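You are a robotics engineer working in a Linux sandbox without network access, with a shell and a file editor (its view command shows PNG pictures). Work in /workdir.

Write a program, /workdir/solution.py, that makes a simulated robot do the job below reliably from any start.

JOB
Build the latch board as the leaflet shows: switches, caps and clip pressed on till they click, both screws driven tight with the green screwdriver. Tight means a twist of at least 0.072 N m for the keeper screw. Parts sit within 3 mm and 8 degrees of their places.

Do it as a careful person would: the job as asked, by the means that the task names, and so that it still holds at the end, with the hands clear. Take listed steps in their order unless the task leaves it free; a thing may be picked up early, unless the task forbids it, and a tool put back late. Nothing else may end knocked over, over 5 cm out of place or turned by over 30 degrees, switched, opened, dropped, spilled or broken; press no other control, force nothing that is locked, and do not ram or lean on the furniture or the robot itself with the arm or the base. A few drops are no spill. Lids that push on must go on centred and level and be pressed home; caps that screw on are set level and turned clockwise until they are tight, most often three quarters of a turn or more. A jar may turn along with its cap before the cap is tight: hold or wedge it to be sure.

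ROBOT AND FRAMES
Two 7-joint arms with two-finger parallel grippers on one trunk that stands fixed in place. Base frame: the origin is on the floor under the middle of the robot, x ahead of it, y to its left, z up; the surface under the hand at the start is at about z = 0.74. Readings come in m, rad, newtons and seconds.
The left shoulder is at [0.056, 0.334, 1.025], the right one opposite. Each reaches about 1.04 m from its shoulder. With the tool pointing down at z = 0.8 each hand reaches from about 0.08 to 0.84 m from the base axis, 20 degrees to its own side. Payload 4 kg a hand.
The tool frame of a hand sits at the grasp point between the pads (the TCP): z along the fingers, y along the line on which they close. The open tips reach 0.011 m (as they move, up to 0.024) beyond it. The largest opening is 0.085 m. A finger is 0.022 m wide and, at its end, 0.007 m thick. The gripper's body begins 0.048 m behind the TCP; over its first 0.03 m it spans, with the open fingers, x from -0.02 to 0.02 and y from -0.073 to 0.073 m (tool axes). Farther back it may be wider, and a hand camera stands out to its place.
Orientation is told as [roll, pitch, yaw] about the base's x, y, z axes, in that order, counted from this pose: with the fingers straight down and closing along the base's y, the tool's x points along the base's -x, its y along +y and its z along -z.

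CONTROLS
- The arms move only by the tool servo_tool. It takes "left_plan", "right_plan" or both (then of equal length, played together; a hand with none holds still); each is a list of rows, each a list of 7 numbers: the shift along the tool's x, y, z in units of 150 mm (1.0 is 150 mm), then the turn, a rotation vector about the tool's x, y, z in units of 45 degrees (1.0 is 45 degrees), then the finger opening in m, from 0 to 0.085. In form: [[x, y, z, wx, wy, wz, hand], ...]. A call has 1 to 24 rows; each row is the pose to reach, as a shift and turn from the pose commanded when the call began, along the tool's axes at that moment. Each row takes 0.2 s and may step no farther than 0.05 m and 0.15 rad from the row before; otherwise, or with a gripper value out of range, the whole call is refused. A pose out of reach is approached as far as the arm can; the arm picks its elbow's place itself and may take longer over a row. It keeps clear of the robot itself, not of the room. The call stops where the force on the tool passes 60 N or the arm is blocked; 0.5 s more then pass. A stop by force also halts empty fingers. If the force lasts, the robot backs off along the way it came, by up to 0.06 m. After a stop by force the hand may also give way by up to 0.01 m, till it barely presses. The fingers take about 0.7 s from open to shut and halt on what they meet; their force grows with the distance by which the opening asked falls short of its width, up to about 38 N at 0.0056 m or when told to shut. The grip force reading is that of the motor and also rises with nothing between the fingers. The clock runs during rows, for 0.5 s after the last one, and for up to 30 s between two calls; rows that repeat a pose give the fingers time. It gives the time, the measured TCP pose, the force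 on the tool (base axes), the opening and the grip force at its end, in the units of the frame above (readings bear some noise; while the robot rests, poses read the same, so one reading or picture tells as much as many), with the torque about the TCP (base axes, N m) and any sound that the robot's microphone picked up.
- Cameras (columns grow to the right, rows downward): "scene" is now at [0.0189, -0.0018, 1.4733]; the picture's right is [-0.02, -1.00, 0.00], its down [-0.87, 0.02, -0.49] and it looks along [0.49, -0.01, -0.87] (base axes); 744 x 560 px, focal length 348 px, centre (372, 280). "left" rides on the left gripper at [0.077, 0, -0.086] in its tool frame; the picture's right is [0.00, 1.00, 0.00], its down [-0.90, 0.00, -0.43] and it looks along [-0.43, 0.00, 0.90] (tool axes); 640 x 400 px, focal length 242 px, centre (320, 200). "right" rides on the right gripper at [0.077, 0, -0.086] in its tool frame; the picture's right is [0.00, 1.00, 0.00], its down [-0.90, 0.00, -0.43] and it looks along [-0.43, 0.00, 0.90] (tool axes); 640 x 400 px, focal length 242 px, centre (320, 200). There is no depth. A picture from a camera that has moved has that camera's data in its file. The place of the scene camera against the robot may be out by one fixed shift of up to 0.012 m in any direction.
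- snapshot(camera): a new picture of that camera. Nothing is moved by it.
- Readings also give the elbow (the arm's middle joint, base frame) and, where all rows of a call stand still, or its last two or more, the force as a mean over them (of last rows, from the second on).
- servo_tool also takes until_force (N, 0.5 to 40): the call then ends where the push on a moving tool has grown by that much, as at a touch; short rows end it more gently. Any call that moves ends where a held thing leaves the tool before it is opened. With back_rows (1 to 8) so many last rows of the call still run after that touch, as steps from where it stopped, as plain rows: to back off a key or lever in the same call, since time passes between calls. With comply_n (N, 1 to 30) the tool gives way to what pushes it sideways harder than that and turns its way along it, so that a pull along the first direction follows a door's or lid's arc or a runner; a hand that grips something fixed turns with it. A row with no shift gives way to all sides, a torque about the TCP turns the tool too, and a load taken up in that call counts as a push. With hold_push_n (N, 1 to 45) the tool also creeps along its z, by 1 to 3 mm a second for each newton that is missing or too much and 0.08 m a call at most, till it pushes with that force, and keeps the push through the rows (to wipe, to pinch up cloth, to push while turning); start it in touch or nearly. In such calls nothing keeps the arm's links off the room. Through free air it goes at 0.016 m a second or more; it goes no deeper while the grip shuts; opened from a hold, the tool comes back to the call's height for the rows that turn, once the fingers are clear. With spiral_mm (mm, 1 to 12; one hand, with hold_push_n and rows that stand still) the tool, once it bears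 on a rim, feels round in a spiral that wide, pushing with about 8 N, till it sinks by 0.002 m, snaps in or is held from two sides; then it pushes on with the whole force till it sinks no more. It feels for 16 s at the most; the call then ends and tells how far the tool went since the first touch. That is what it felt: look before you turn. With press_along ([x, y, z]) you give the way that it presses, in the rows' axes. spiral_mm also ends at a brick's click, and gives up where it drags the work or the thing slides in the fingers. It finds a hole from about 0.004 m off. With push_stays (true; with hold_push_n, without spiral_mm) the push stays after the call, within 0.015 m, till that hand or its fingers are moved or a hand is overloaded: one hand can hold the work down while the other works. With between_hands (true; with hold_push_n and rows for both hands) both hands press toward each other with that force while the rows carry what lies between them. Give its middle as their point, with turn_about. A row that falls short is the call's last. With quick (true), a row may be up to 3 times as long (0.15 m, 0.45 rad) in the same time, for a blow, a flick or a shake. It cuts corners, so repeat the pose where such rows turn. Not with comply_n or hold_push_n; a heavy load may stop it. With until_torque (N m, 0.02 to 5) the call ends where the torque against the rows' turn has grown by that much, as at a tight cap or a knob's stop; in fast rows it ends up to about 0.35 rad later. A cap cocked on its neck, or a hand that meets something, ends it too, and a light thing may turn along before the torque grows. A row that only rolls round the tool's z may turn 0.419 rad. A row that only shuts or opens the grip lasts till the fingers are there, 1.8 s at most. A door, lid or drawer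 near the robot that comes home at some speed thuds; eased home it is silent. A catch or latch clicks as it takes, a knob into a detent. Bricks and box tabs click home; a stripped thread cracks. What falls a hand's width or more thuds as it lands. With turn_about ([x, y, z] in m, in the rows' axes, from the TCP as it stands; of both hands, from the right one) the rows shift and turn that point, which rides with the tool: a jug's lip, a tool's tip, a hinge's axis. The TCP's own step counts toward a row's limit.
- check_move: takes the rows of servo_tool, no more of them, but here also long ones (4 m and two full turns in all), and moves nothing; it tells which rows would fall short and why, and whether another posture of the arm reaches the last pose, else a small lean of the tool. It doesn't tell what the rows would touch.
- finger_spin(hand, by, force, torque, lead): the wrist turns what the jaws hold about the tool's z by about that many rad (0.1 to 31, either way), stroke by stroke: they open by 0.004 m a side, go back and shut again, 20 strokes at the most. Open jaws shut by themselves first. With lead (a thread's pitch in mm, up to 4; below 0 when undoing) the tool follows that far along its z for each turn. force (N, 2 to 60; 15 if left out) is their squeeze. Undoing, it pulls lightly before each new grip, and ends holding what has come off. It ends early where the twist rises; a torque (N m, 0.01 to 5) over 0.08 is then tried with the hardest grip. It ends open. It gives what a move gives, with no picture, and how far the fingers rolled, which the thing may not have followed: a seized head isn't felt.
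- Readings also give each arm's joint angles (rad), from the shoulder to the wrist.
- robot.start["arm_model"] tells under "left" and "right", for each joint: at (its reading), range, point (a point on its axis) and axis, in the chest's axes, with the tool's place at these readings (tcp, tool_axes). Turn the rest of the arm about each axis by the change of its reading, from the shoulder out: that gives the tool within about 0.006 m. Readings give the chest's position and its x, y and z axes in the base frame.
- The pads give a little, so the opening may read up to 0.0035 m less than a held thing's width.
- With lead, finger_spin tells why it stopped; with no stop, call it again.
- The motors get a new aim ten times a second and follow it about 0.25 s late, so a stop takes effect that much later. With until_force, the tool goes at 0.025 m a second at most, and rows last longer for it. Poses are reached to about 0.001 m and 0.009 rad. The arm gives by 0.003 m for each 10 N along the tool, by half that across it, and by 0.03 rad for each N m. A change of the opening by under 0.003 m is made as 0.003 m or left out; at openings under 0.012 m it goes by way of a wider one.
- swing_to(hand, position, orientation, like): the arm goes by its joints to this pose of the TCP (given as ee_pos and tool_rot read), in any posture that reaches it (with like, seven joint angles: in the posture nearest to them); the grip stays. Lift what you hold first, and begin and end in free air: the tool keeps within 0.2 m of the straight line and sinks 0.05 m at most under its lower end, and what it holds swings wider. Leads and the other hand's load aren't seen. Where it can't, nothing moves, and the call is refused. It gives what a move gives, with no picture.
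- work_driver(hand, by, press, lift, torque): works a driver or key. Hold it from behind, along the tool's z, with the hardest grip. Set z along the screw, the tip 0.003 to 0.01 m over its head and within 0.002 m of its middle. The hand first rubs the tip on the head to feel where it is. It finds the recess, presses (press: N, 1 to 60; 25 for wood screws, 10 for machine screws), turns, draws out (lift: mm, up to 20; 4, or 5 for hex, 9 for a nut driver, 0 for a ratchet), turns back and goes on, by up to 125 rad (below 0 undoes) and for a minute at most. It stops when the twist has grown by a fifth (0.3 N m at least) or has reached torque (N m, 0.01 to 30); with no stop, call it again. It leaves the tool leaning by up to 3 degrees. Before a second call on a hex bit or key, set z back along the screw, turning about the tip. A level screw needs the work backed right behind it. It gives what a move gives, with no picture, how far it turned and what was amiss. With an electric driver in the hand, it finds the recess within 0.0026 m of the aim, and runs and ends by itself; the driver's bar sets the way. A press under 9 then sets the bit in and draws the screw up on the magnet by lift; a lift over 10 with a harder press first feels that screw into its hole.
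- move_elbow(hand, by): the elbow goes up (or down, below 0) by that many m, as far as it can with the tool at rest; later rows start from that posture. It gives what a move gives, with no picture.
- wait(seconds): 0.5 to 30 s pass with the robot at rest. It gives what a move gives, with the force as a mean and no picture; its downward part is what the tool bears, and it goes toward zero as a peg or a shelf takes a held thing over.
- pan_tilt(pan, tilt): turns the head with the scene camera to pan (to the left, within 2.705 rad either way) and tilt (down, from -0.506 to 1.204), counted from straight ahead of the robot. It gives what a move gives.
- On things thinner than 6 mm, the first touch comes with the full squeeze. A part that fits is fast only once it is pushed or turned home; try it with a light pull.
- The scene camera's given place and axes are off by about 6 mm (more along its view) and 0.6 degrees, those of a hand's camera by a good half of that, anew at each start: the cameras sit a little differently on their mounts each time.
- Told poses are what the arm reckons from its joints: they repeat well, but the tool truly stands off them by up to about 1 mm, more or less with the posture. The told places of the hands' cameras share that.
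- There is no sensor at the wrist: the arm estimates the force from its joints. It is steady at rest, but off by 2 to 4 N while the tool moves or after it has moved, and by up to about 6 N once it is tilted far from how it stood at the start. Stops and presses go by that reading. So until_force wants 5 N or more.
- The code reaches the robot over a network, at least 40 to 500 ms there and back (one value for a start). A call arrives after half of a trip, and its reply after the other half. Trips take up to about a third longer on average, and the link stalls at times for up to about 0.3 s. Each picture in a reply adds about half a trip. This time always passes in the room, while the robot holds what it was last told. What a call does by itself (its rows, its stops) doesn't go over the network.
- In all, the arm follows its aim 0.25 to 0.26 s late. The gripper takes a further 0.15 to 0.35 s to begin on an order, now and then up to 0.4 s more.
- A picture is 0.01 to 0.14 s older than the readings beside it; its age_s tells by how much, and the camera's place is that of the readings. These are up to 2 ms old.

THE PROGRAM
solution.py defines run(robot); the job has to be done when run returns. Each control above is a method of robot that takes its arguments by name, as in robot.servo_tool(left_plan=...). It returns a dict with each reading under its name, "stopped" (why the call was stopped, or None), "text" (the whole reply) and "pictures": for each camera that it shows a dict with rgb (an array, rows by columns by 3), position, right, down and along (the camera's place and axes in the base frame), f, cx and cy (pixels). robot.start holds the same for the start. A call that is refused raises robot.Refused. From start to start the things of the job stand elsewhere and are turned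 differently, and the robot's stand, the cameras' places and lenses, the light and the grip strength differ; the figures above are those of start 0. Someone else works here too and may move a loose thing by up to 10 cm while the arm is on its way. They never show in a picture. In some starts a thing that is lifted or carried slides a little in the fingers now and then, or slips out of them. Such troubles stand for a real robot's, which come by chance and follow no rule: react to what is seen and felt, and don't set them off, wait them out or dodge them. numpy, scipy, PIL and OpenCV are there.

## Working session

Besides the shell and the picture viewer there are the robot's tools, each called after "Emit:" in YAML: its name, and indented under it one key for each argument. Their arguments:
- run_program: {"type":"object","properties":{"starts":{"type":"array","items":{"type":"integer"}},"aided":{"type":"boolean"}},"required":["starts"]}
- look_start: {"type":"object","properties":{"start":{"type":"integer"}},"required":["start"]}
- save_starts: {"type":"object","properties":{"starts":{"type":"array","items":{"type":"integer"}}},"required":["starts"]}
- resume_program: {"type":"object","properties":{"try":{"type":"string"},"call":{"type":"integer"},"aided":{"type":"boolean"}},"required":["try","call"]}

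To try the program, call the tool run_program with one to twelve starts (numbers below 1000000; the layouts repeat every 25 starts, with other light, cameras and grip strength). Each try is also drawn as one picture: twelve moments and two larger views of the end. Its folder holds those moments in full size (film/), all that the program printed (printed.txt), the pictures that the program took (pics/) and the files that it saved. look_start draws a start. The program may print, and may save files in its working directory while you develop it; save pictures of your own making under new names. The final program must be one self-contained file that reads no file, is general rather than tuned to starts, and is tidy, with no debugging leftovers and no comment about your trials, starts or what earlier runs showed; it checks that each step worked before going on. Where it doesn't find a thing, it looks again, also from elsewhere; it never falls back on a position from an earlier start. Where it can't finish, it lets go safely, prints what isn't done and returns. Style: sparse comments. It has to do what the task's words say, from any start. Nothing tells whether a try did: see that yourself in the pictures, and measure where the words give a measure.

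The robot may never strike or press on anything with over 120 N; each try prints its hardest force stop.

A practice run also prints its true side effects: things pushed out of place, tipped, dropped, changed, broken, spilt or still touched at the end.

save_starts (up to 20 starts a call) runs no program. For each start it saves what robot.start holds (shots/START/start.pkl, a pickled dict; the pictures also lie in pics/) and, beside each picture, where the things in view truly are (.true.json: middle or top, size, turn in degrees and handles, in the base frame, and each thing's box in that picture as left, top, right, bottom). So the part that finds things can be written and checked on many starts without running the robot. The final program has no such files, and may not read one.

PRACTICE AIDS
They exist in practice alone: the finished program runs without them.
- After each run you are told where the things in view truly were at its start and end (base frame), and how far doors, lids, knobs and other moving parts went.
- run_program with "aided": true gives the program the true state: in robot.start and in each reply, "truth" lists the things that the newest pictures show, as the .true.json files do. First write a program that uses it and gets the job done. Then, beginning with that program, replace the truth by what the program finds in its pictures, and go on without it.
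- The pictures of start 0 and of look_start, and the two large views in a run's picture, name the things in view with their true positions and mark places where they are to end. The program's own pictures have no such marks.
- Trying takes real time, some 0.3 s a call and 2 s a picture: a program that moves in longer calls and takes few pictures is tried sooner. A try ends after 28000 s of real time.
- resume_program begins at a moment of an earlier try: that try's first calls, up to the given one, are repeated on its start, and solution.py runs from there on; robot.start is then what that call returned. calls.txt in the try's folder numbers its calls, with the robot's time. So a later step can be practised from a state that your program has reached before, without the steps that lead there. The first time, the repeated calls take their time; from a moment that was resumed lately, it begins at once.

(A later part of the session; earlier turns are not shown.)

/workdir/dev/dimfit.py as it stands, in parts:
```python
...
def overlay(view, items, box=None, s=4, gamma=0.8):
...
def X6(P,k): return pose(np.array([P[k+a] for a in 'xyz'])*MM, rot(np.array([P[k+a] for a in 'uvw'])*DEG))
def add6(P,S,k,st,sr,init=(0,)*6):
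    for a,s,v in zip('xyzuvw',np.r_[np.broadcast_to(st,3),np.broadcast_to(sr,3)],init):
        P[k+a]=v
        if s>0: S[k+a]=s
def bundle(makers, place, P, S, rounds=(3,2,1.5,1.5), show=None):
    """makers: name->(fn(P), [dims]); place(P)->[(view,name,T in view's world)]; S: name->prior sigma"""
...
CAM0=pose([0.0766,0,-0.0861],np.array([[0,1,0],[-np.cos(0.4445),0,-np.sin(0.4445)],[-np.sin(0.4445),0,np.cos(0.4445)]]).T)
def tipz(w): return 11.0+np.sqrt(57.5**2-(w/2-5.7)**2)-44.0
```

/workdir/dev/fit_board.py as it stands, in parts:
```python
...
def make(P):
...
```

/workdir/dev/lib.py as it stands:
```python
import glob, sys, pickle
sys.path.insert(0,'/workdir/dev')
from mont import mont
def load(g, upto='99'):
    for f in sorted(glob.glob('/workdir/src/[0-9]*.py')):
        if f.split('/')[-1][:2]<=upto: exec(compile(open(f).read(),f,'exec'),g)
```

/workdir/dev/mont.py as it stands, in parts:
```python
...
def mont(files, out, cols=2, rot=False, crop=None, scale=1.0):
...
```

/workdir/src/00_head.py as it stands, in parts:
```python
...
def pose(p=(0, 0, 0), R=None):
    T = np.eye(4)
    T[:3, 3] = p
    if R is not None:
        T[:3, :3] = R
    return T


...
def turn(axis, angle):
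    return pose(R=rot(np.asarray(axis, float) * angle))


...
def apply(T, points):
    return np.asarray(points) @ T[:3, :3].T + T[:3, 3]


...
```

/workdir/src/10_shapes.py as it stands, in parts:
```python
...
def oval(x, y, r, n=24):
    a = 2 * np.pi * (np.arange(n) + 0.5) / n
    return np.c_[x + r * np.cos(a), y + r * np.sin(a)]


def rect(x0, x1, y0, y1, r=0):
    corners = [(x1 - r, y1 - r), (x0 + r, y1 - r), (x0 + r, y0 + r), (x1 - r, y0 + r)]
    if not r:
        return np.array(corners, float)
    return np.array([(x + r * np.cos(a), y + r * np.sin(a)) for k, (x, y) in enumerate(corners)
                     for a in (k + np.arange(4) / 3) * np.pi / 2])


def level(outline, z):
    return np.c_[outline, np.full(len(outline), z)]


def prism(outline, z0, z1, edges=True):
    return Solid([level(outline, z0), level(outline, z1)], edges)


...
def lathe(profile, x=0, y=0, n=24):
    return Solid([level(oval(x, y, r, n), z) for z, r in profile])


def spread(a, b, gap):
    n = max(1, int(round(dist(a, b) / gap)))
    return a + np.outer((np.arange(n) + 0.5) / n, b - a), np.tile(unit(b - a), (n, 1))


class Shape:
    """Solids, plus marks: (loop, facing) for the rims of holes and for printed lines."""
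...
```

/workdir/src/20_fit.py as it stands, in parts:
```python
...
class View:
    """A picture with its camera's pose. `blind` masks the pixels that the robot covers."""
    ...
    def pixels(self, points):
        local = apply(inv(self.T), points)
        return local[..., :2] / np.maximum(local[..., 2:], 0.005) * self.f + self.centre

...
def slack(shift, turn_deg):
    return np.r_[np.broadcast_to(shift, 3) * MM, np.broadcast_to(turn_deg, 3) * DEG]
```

View /tmp/a.png

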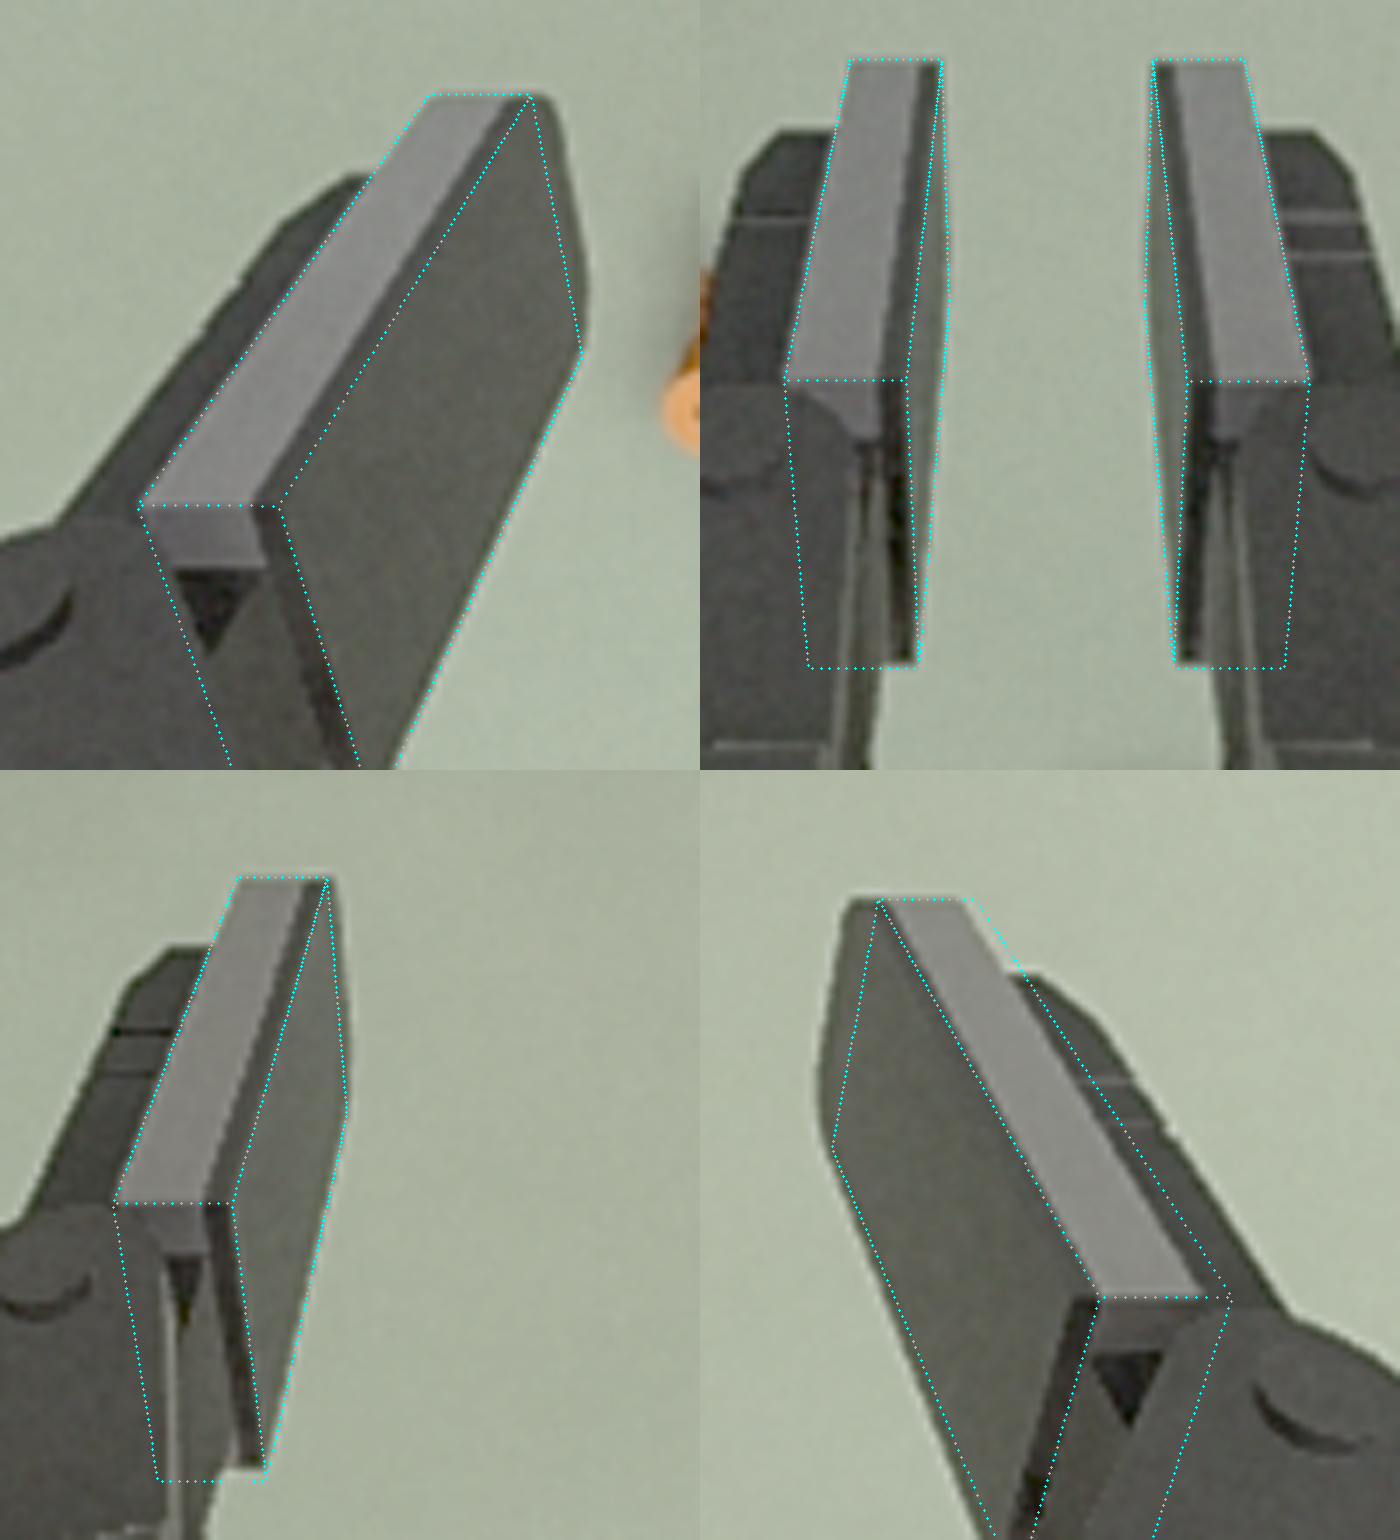

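```bash
cd /workdir/dev; cat > fit_all.py <<'EOF'
from dimfit import *
import fit_board
o=pickle.load(open('/workdir/runs/003_start0/e2.pkl','rb'))
kf=[k for k,e in enumerate(o) if e['tag']=='fing']; kb=[k for k,e in enumerate(o) if e['tag']=='board']
V={k:View(o[k]['pic']) for k in kf+kb}
for k in kb: V[k].blind[235:]=1
P,_,_=pickle.load(open('/tmp/board.pkl','rb')); P.update(by2=49.4,ph=6.8)
class Lines:
    def __init__(s,lines,gap=0.5):
        pt=[spread(np.array(a)*MM,np.array(b)*MM,gap*MM) for l in lines for a,b in zip(l[:-1],l[1:])]
        s.points=np.vstack([p for p,t in pt]); s.along=np.vstack([t for p,t in pt]); s.n1=s.n2=s.along*0; s.corners=s.points
    def outline(s,eye): return np.arange(len(s.points))
def board(P):
    sh=fit_board.make(P); keep=(sh.points[:,1]<0.045)&(sh.points[:,2]>-0.001)
    for a in ('points','along','n1','n2','sharp'): setattr(sh,a,getattr(sh,a)[keep])
    return sh
bd=[k for k in P if k not in('br','by2','lip','liph','fx','fy','fz','ax','ay','ai','aj','ah','tx')]
P.update(a=11,t=6.6,L=37.5,sil=1.4,h1=2.5,h2=1.1,h3=.3,hc=2.2,dy=0,dz=0,nz=-48,nx=20,vz=-51,vy=6,ny=12)
def pad(P,s):
    g=type('G',(),P)
    tip=[(8,0,-g.h2),(4,0,-g.h3),(0,0,0),(-4,0,-g.h3),(-8,0,-g.h2)]
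    return Lines([tip,[(-g.a,0,-5),(-g.a,0,-g.L+1)],[(g.a,s*.6,-g.hc),(g.a,s*(g.t-.6),-g.hc)],[(g.a,s*g.t,-4),(g.a,s*g.t,-12)],[(g.a,s*g.sil,-4),(g.a,s*g.sil,-g.L+1)],[(g.a,s*2,-g.L),(g.a,s*4.5,-g.L)],[(-g.a,s*.3,-g.L),(-g.a,s*2,-g.L)]])
pd=['t','L','sil','h2','h3','hc']
mk={'p':(lambda P:pad(P,1),pd),'m':(lambda P:pad(P,-1),pd),'b':(board,bd)}
S={k:1 for k in pd+bd}
add6(P,S,'left',3,.25,(0,2.1,1.7,0,0,0)); add6(P,S,'right',3,.25,(4,2,0,0,0,0)); 
P.update(leftx=-1.7,lefty=.2,leftz=1.5,rightx=2.5,righty=2,rightz=-1)
for a in ('left','right'): add6(P,S,'B'+a,3,.2)
for k in kb: add6(P,S,f'_{k}',.25,.04)
B0=pose([0.645,0.069,0.75],rot([0,0,-np.pi/2]))
def place(P):
    out=[]
    for k in kf+kb:
        a=o[k]['arm']; tool=V[k].told@inv(X6(P,a)@CAM0)
        if k in kf:
            w=o[k]['w']*1000
            out+=[(V[k],n,tool@pose(np.array([0,sg*(w/2+P['dy']),tipz(w)+P['dz']])*MM)) for n,sg in (('p',1),('m',-1))]
        else: out.append((V[k],'b',tool@X6(P,f'_{k}')@CAM0@inv(V[k].told)@B0@X6(P,'B'+a)))
    return out
if __name__=='__main__':
    P=bundle(mk,place,P,S,rounds=(6,5,4,3,2,1.5,1.5))
    for k in kb: print(k,[round(P[f'_{k}{a}'],2) for a in 'xyzuvw'])
    pickle.dump(P,open('/tmp/all.pkl','wb'))
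    pl=place(P)
    mont([overlay(V[kf[i]],[(mk[n][0](P),T) for v,n,T in pl[2*i:2*i+2]],box=b,s=5,gamma=0.5) for i,b in ((0,(150,225,250,335)),(4,(270,215,370,325)),(8,(230,215,330,325)),(6,(380,225,480,335)))],'/tmp/a.png',4)
EOF
time python3 fit_all.py
```

```text
reach 6 rms 0.482 mad 0.222; reach 5 rms 0.343 mad 0.171; reach 4 rms 0.286 mad 0.157; reach 3 rms 0.242 mad 0.149; reach 2 rms 0.202 mad 0.142; reach 1.5 rms 0.179 mad 0.136; reach 1.5 rms 0.179 mad 0.136; 
t=6.45 L=37.45(0.2) sil=1.41 h2=0.23(0.2) h3=-0.10(0.3) hc=3.54(0.2) bx=104.95 by=47.94 s0=-58.48 s1=0.22 s2=58.92 sy=28.87 px=11.25 py=5.16 pr=1.22 ph=6.57 ox=16.70 oy=10.62 ow=0.72 ty=28.95 tr=6.89 th=11.05 thr=2.74 l0=-36.30 l1=24.40 ly=-1.39 lr=2.95 lh=14.86 g0=-53.45 g1=7.22 gy=-1.42 gd=5.86 gr=1.40 gh=4.51 d0=-45.68(0.2) d1=35.02(0.2) dy=0.17 dr=4.04 dh=16.44(0.4) cx=72.96 cy=-1.40 cw=3.06 ch=4.87 kx=85.07 ky=-31.72 ka=14.99 kb=8.56 kw=3.17 kh=3.96 leftx=-2.05 lefty=0.21 leftz=1.36(0.2) leftu=-0.04 leftv=0.21 leftw=-0.11 rightx=3.49 righty=2.58 rightz=-2.68(0.2) rightu=0.27 rightv=-0.10 rightw=0.14 Bleftx=0.34 Blefty=-0.01 Bleftz=-0.98(0.2) Bleftu=0.28 Bleftv=-0.00 Bleftw=-0.10 Brightx=-2.15(0.2) Brighty=0.60(0.2) Brightz=-1.84(0.2) Brightu=0.22 Brightv=-0.04 Brightw=-0.22
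30 [np.float64(-0.22), np.float64(-0.06), np.float64(0.18), np.float64(0.01), np.float64(-0.0), np.float64(-0.02)]
31 [np.float64(-0.56), np.float64(-0.23), np.float64(0.02), np.float64(0.01), np.float64(-0.02), np.float64(-0.01)]
32 [np.float64(-0.3), np.float64(-0.25), np.float64(0.24), np.float64(-0.0), np.float64(-0.01), np.float64(0.03)]
33 [np.float64(0.32), np.float64(-0.07), np.float64(0.05), np.float64(-0.0), np.float64(0.01), np.float64(0.03)]
34 [np.float64(-0.4), np.float64(-0.3), np.float64(0.05), np.float64(-0.01), np.float64(-0.01), np.float64(0.03)]
35 [np.float64(-0.24), np.float64(0.42), np.float64(-0.24), np.float64(-0.0), np.float64(0.0), np.float64(-0.0)]
36 [np.float64(0.09), np.float64(-0.23), np.float64(-0.18), np.float64(0.0), np.float64(0.01), np.float64(-0.02)]
37 [np.float64(-0.22), np.float64(-0.16), np.float64(-0.12), np.float64(-0.01), np.float64(0.01), np.float64(-0.03)]
60 [np.float64(0.04), np.float64(0.02), np.float64(0.11), np.float64(0.0), np.float64(0.0), np.float64(0.03)]
61 [np.float64(0.02), np.float64(0.05), np.float64(0.05), np.float64(-0.02), np.float64(0.01), np.float64(-0.0)]
62 [np.float64(0.01), np.float64(0.03), np.float64(-0.15), np.float64(-0.01), np.float64(0.0), np.float64(-0.02)]
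real	0m23.223s
user	0m24.373s
sys	0m0.384s
```

View /tmp/a.png

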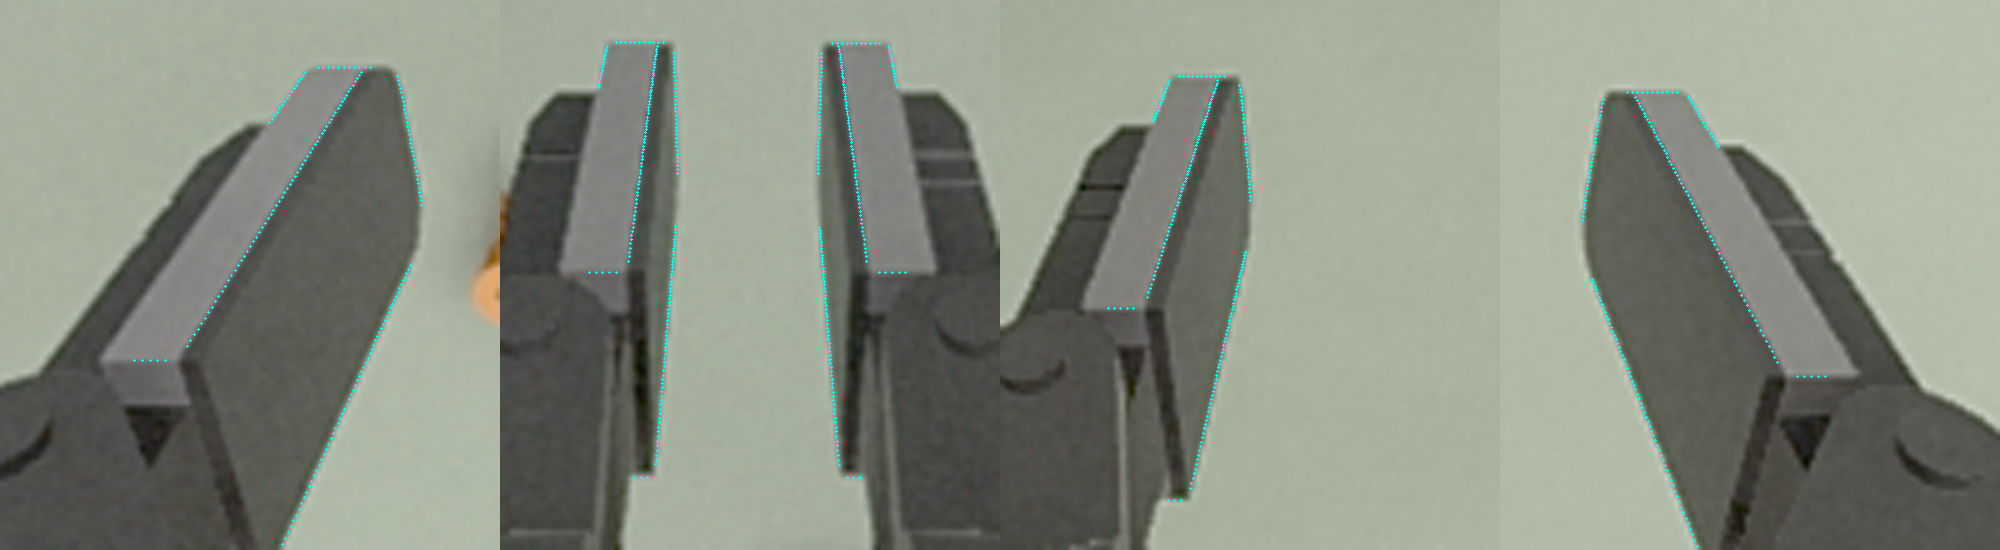

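```bash
cd /workdir/dev; python3 - <<'EOF'
s=open('fit_all.py').read()
s=s.replace("dy=0,dz=0,nz","oy_=0,dz=0,nz").replace("P['dy']","P['oy_']").replace("h2=1.1,h3=.3,hc=2.2","h2=0.0,h3=0.0,hc=3.3").replace("pd=['t','L','sil','h2','h3','hc']","pd=['t','L','sil','hc']").replace("S={k:1 for k in pd+bd}","S={k:1 for k in pd+bd+['oy_']}").replace("for k in kb: print(k,[round(P[f'_{k}{a}'],2) for a in 'xyzuvw'])","")
s=s.replace("(-g.a,s*.3,-g.L),(-g.a,s*2,-g.L)","(-g.a,s*.3,-g.L),(-g.a,s*1.5,-g.L)")
open('fit_all.py','w').write(s)
EOF
python3 fit_all.py; cat > rectparts.py <<'EOF'
from dimfit import *
o=pickle.load(open('/workdir/runs/003_start0/e2.pkl','rb')); P=pickle.load(open('/tmp/all.pkl','rb'))
def view(k):
    v=View(o[k]['pic'],inv(CAM0)@X6(P,o[k]['arm'])@CAM0); v.blind[238:]=1; return v
def rectify(v,T,xr,yr,res):
    X,Y=np.meshgrid(np.arange(xr[0],xr[1],res),np.arange(yr[1],yr[0],-res))
    uv=v.pixels(apply(T,np.stack([X,Y,X*0],-1)*MM)).astype('f4')
    t=(np.clip(cv2.remap(v.rgb,uv[...,0],uv[...,1],cv2.INTER_CUBIC)/255,0,1)**.6*255).astype('u1')
    for x in range(int(xr[0]/10)*10,int(xr[1]),10):
        u=int((x-xr[0])/res); cv2.line(t,(u,0),(u,10),(255,255,0)); cv2.putText(t,str(x),(u-10,24),0,0.4,(255,255,0))
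    for y in range(int(yr[0]/10)*10,int(yr[1]),10):
        u=int((yr[1]-y)/res); cv2.line(t,(0,u),(10,u),(255,255,0)); cv2.putText(t,str(y),(12,u+4),0,0.4,(255,255,0))
    return t
def TP(x,y,z,a): return pose([x,y,z],rot([0,0,a*DEG]))
if __name__=='__main__':
    print([(k,e['tag']) for k,e in enumerate(o)][44:60])
    mont([rectify(view(10),TP(.542,.4,.748,-166),(-75,75),(-25,25),.1),rectify(view(49),TP(.43,-.03,.755,93),(-115,115),(-22,22),.153),rectify(view(59),TP(.787,-.095,.747,89),(-35,115),(-12,12),.1)],'/tmp/a.png',1)
EOF
python3 rectparts.py
```

```text
reach 6 rms 0.469 mad 0.21; reach 5 rms 0.334 mad 0.164; reach 4 rms 0.28 mad 0.153; reach 3 rms 0.239 mad 0.147; reach 2 rms 0.201 mad 0.14; reach 1.5 rms 0.178 mad 0.135; reach 1.5 rms 0.178 mad 0.135; 
t=6.45 L=37.48 sil=1.41 hc=3.55 bx=104.95 by=47.73(0.3) s0=-58.48 s1=0.22 s2=58.91 sy=29.08(0.3) px=11.25 py=5.16 pr=1.22 ph=6.57 ox=16.70 oy=10.62 ow=0.72 ty=29.16(0.3) tr=6.89 th=11.05 thr=2.74 l0=-36.29 l1=24.40 ly=-1.18(0.3) lr=2.95 lh=14.87 g0=-53.45 g1=7.22 gy=-1.21(0.3) gd=5.87 gr=1.40 gh=4.53 d0=-45.37 d1=35.57 dy=-31.51(0.3) dr=2.94 dh=15.06 cx=72.96 cy=-1.19(0.4) cw=3.06 ch=4.88 kx=85.07 ky=-31.52(0.3) ka=14.99 kb=8.56 kw=3.17 kh=3.96 oy_=0.17 leftx=-2.06 lefty=0.21 leftz=1.37 leftu=-0.04 leftv=0.22 leftw=-0.11 rightx=3.48 righty=2.58 rightz=-2.68 rightu=0.27 rightv=-0.10 rightw=0.15 Bleftx=0.33 Blefty=-0.22(0.4) Bleftz=-0.98 Bleftu=0.29 Bleftv=-0.01 Bleftw=-0.10 Brightx=-2.14(0.2) Brighty=0.40(0.4) Brightz=-1.83(0.2) Brightu=0.23 Brightv=-0.02 Brightw=-0.22
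[(44, 'rest'), (45, 'rest'), (46, 'rest'), (47, 'rest'), (48, 'driver'), (49, 'driver'), (50, 'driver'), (51, 'driver'), (52, 'spring'), (53, 'spring'), (54, 'spring'), (55, 'clip'), (56, 'clip'), (57, 'clip'), (58, 'bar'), (59, 'bar')]
```

View /tmp/a.png

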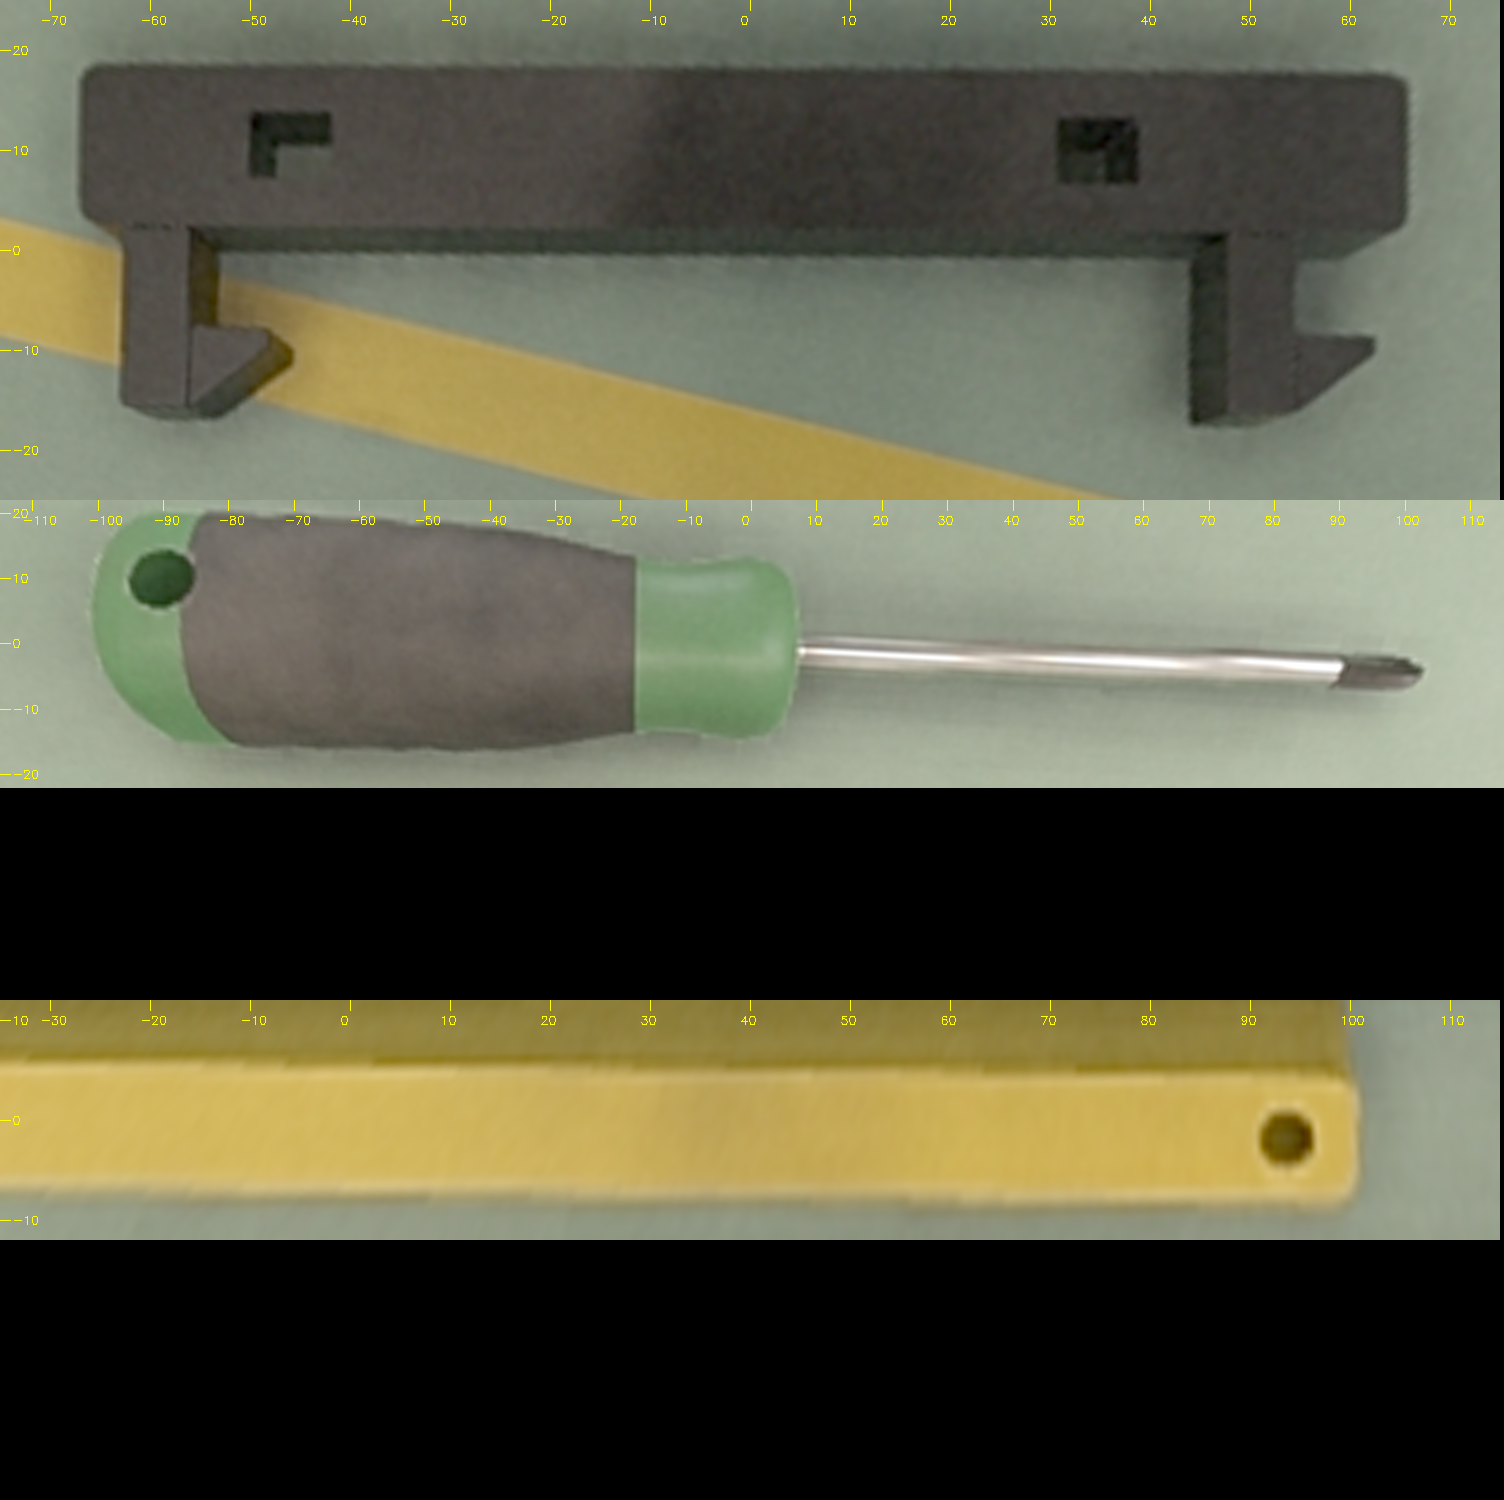

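```bash
cd /workdir/dev; python3 - <<'EOF'
s=open('fit_all.py').read()
s=s.replace("P.update(by2=49.4,ph=6.8)","P.update(by2=50,by=46,bx=104,ph=6.6,tx=94,ty=30,sy=30,s0=-58,s1=0,s2=58,px=11.1,l0=-36,l1=24,ly=0,g0=-53,g1=7,gy=0,d0=-45,d1=35,dy=-30,cx=72,cy=0,kx=84,ky=-30)").replace("'ah','tx')","'ah','tx','ty')").replace("B0=pose([0.645,","B0=pose([0.644,")
open('fit_all.py','w').write(s)
EOF
python3 fit_all.py; grep -oh '"name": "green screwdriver"[^}]*' ../shots/{1,2}/pics/000_scene.true.json; cat > fit_parts.py <<'EOF'
from rectparts import *
G=lambda P:type('G',(),P)
def switch(P):
    g=G(P)
    S=[prism(rect(-g.a,g.a,-g.b,g.b,1.5),0,g.h),box(g.bx-g.bw,g.bx+g.bw,-g.by,-g.b,g.bz-g.bh,g.bz+g.bh)]+[box(g.a,g.tl,y-.4,y+.4,g.t0,g.t1) for y in (g.y0,g.y1)]
    return Shape(S,[(level(oval(s*g.px,-s*g.py,g.r,16),g.h),EZ) for s in (1,-1)],0.5)
def lever(P):
    g=G(P)
    return Shape([prism(oval(0,0,g.R,32),0,g.h),box(-g.L,0,-g.w,g.w,0,g.h),box(-g.L,-g.L+g.fw,g.w,g.fl,0,g.h)],[(level(oval(0,0,g.r),g.h),EZ)],0.5)
def cap(P):
    g=G(P); return Shape([lathe([(0,g.R),(g.h-g.c,g.R),(g.h,g.R-g.c)],n=32)],gap=0.5)
def slide(P):
    g=G(P); S=[prism(rect(-g.a,g.a,-g.b,g.b,2),0,g.h)]
    for x in (g.x0,g.x1):
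        S+=[box(x-g.w,x+g.w,-g.l,-g.b,0,g.h),prism(np.array([(x+g.w,-g.l),(x+g.w+g.k,-g.m-1.5),(x+g.w+g.k,-g.m),(x+g.w,-g.m)]),0,g.h)]
    return Shape(S,[(level(rect(x-g.sa,x+g.sa,-g.sb,g.sb),g.h),EZ) for x in (g.s0,g.s1)])
def bar(P):
    g=G(P); return Shape([prism(rect(-g.a,g.a,-g.b,g.b,2.5),0,g.h)],[(level(oval(x,0,g.r,16),g.h),EZ) for x in (-g.s,g.s)])
def clip(P):
    g=G(P); return Shape([box(-g.a,g.a,-g.b,g.b,0,g.m),box(-g.a,g.a,g.b-g.t,g.b,g.m,g.h),box(-g.a,g.a,-g.b,g.t-g.b,g.m,g.h)],gap=0.5)
def rest(P):
    g=G(P); return Shape([box(-g.a,g.a,-g.b,g.b,0,g.h)],[(level(oval(x,0,g.r,16),g.h),EZ) for x in (g.x0,g.x1)])
def screw(P):
    g=G(P); return Shape([lathe([(-g.L,g.r),(0,g.r)],n=16),lathe([(0,g.R),(g.h-1,g.R),(g.h,g.R-1)])],gap=0.4)
def spring(P):
    g=G(P); return Shape([lathe([(-g.L,g.r),(g.L,g.r)])],gap=0.4)
LIE=turn(EY,np.pi/2)
J={'grey':(switch,dict(a=13.9,b=8,h=10.3,bx=-7,bw=1.4,by=10.5,bz=5.15,bh=2,tl=22.9,y0=-4,y1=4,t0=2.8,t1=7.5,px=11.1,py=5.15,r=1.55),TP(.617,.299,.74,-178)@pose([-.0045,.002,0])),
'lever':(lever,dict(R=8,h=9,L=33,w=3.5,fw=7,fl=16,r=3.3),TP(.417,.224,.74,-12)@pose([.0125,-.004,0])),
'cap':(cap,dict(R=7,h=10,c=1),TP(.508,.3,.74,0)),
'slide':(slide,dict(a=66,b=8,h=9,x0=-59,x1=51,w=3.3,l=26,k=8,m=18,sa=4,sb=3.25,s0=-45.5,s1=35),TP(.542,.4,.74,-166)@pose([0,.009,0])),
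'bar':(bar,dict(a=101,b=6,h=8,r=2.6,s=94),TP(.787,-.095,.74,89)),
'clip':(clip,dict(a=7,b=7,m=9,h=18,t=3),TP(.753,-.236,.747,153)@LIE@pose([0,0,-.009])),
'rest':(rest,dict(a=55,b=18,h=18,x0=-37,x1=-3,r=2.6),TP(.605,-.145,.74,-90)),
'screw':(screw,dict(L=16,r=2,R=4,h=4),TP(.528,.093,.743,16)@turn(EY,81*DEG)@pose([0,0,.006])),
'spring':(spring,dict(L=11,r=5),TP(.716,-.169,.745,4)@LIE)}
J['red']=(switch,J['grey'][1],TP(.682,.264,.74,154)@pose([-.0045,.002,0]))
ims=[]
for tag in sys.argv[1:]:
    mkf,D,T0=J[tag]; ks=[k for k,e in enumerate(o) if e['tag']==tag]; vs=[view(k) for k in ks]
    best=None
    for a in ([0,180] if tag in('clip','screw') else [0]):
        c=apply(T0,mkf(D).corners).mean(0) if tag=='clip' else apply(T0,[0,0,-.006])
        T1=pose(c)@turn(EZ,a*DEG)@pose(-c)@T0
        T1,f=fit(mkf(D),T1,vs,slack([3,3,1],[.1,.1,3]),reaches=(8,6,4,3,2,2))
        if best is None or f>best[0]: best=f,T1,a
    f,T0,a=best; print(tag,f,a,T0[:3,3]*1000)
    Q=dict(D); S={k:.7 for k in D}; add6(Q,S,'T',2,[.1,.1,2] if tag not in('screw','spring') else 2)
    for k in ks: add6(Q,S,f'_{k}',[.25,.25,.15],0)
    place=lambda Q:[(v,'s',pose(T0[:3,3])@X6(Q,'T')@X6(Q,f'_{k}')@pose(R=T0[:3,:3])) for k,v in zip(ks,vs)]
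    Q=bundle({'s':(mkf,list(D))},place,Q,S,rounds=(3,2,2,1.5,1.5))
    if tag not in('slide','bar','rest'): ims+=[overlay(v,[(mkf(Q),T)],s=4) for v,_,T in place(Q)[:3:2]]
mont(ims,'/tmp/a.png',5)
EOF
python3 fit_parts.py grey red lever cap slide bar clip rest screw spring | sed 's/reach.*; reach/reach/'
```

```text
reach 6 rms 0.432 mad 0.191; reach 5 rms 0.324 mad 0.161; reach 4 rms 0.278 mad 0.154; reach 3 rms 0.239 mad 0.146; reach 2 rms 0.201 mad 0.14; reach 1.5 rms 0.178 mad 0.135; reach 1.5 rms 0.178 mad 0.135; 
t=6.42 L=37.47 sil=1.40 hc=3.67 bx=103.89 by=46.11 s0=-57.87 s1=0.23 s2=58.31 sy=29.94 px=11.13 py=5.11 pr=1.21 ph=6.48 ox=16.53 oy=10.51 ow=0.71 tr=6.79 th=11.07 thr=2.74 l0=-35.91 l1=24.18 ly=-0.03 lr=2.91 lh=14.70 g0=-52.90 g1=7.16 gy=-0.05 gd=5.81 gr=1.38 gh=4.48 d0=-44.90 d1=35.22 dy=-30.06 dr=2.92 dh=14.87 cx=72.22 cy=-0.04 cw=3.03 ch=4.82 kx=84.20 ky=-30.07 ka=14.84 kb=8.47 kw=3.14 kh=3.92 oy_=0.14 leftx=-2.18 lefty=0.21 leftz=1.47 leftu=-0.04 leftv=0.15 leftw=-0.10 rightx=3.37 righty=2.58 rightz=-2.58 rightu=0.27 rightv=-0.17 rightw=0.14 Bleftx=-0.19 Blefty=-0.36 Bleftz=0.32 Bleftu=0.29 Bleftv=-0.02 Bleftw=-0.11 Brightx=-1.63(0.2) Brighty=0.05(0.2) Brightz=-0.45(0.2) Brightu=0.25 Brightv=-0.04 Brightw=-0.22
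"name": "green screwdriver", "centre": [0.476, -0.252, 0.755], "size": [0.204, 0.034, 0.031], "yaw": 96.0, "tilt": 0, "foot_top_z": [0.74, 0.771], "handles": [[0.483, -0.308, 0.755]], "box": [399, 280, 472, 306]
"name": "green screwdriver", "centre": [0.454, -0.054, 0.755], "size": [0.204, 0.034, 0.031], "yaw": 96.0, "tilt": 0, "foot_top_z": [0.74, 0.771], "handles": [[0.46, -0.11, 0.755]], "box": [392, 326, 486, 342]
grey 0.3268940052127098 0 [622.118 296.893 740.964]
reach 1.5 rms 0.189 mad 0.163; 
a=14.64 b=8.60 h=9.65(0.3) bx=-7.48 bw=1.48 by=11.08 bz=4.91(0.4) bh=1.56(0.4) tl=22.55 y0=-3.99 y1=3.84 t0=5.12(0.3) t1=6.98(0.3) px=11.17 py=5.13 r=1.35 Tx=-0.21 Ty=-0.09 Tz=-0.62(0.5) Tu=0.01 Tv=0.00 Tw=-0.67
red 0.3712814076269824 0 [685.745 259.859 741.618]
reach 1.5 rms 0.217 mad 0.228; 
a=14.57 b=8.59 h=9.39(0.2) bx=-7.42 bw=1.43 by=11.05 bz=5.37(0.4) bh=1.05(0.4) tl=22.37(0.2) y0=-4.01 y1=4.04 t0=5.72(0.3) t1=6.48(0.2) px=11.13 py=5.09 r=1.37 Tx=0.12 Ty=0.05 Tz=-0.49(0.4) Tu=0.01 Tv=0.01 Tw=-0.03
lever 0.6747240903491344 0 [429.472 216.425 739.671]
reach 1.5 rms 0.176 mad 0.144; 
R=7.97 h=8.30(0.2) L=33.07 w=3.47 fw=6.84 fl=15.97 r=3.37 Tx=0.07 Ty=-0.11 Tz=0.52(0.4) Tu=-0.02 Tv=0.04 Tw=-0.11
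cap 0.5114715454161798 0 [509.399 298.73  740.511]
reach 1.5 rms 0.168 mad 0.132; 
R=7.06 h=9.74(0.2) c=1.19 Tx=-0.00 Ty=0.13 Tz=-0.07(0.4) Tu=0.00 Tv=-0.01 Tw=0.07(1.6)
slide 0.47953877145989066 0 [544.805 389.866 738.948]
reach 1.5 rms 0.179 mad 0.144; 
a=66.36(0.2) b=8.07 h=8.92 x0=-58.87(0.2) x1=51.98(0.2) w=3.30 l=26.06 k=8.17 m=18.37 sa=4.15 sb=3.32 s0=-45.23 s1=35.24 Tx=0.44 Ty=0.04 Tz=0.48(0.4) Tu=-0.01 Tv=-0.14 Tw=-0.07
bar 0.7445809329283452 0 [788.052 -95.362 739.052]
reach 1.5 rms 0.138 mad 0.088; 
a=100.79(0.3) b=6.35 h=7.83 r=2.65 s=93.92(0.3) Tx=-0.43(0.4) Ty=0.30(0.2) Tz=0.69(0.4) Tu=0.10 Tv=-0.01 Tw=0.09
clip 0.48400960012502786 0 [ 761.914 -239.722  746.11 ]
reach 1.5 rms 0.209 mad 0.204; 
a=6.76 b=6.87 m=8.79 h=17.80 t=3.22 Tx=-0.06(0.2) Ty=0.29(0.2) Tz=0.15(0.4) Tu=-0.01 Tv=-0.02 Tw=1.08(0.3)
rest 0.6072321505478907 0 [ 606.344 -144.17   737.355]
reach 1.5 rms 0.13 mad 0.088; 
a=55.49 b=18.22 h=16.17(0.3) x0=-37.11(0.5) x1=-4.01 r=2.79 Tx=-0.02 Ty=-0.28 Tz=1.18(0.5) Tu=0.07 Tv=-0.00 Tw=-0.12
screw 0.11168106897518115 0 [531.781  95.297 743.997]
reach 1.5 rms 0.295 mad 0.5; 
L=15.91(0.6) r=2.03 R=4.41(0.2) h=4.01(0.2) Tx=0.11(0.2) Ty=0.33(0.2) Tz=-0.39(0.4) Tu=0.12(1.8) Tv=-0.48(1.5) Tw=0.91(1.0)
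spring 0.3236735302715661 0 [ 717.15  -168.844  743.302]
reach 1.5 rms 0.263 mad 0.361; 
L=11.07 r=4.65 Tx=-0.10(0.2) Ty=0.50(0.2) Tz=0.63(0.4) Tu=-0.04(2.0) Tv=2.05(0.7) Tw=0.07(0.4)
```

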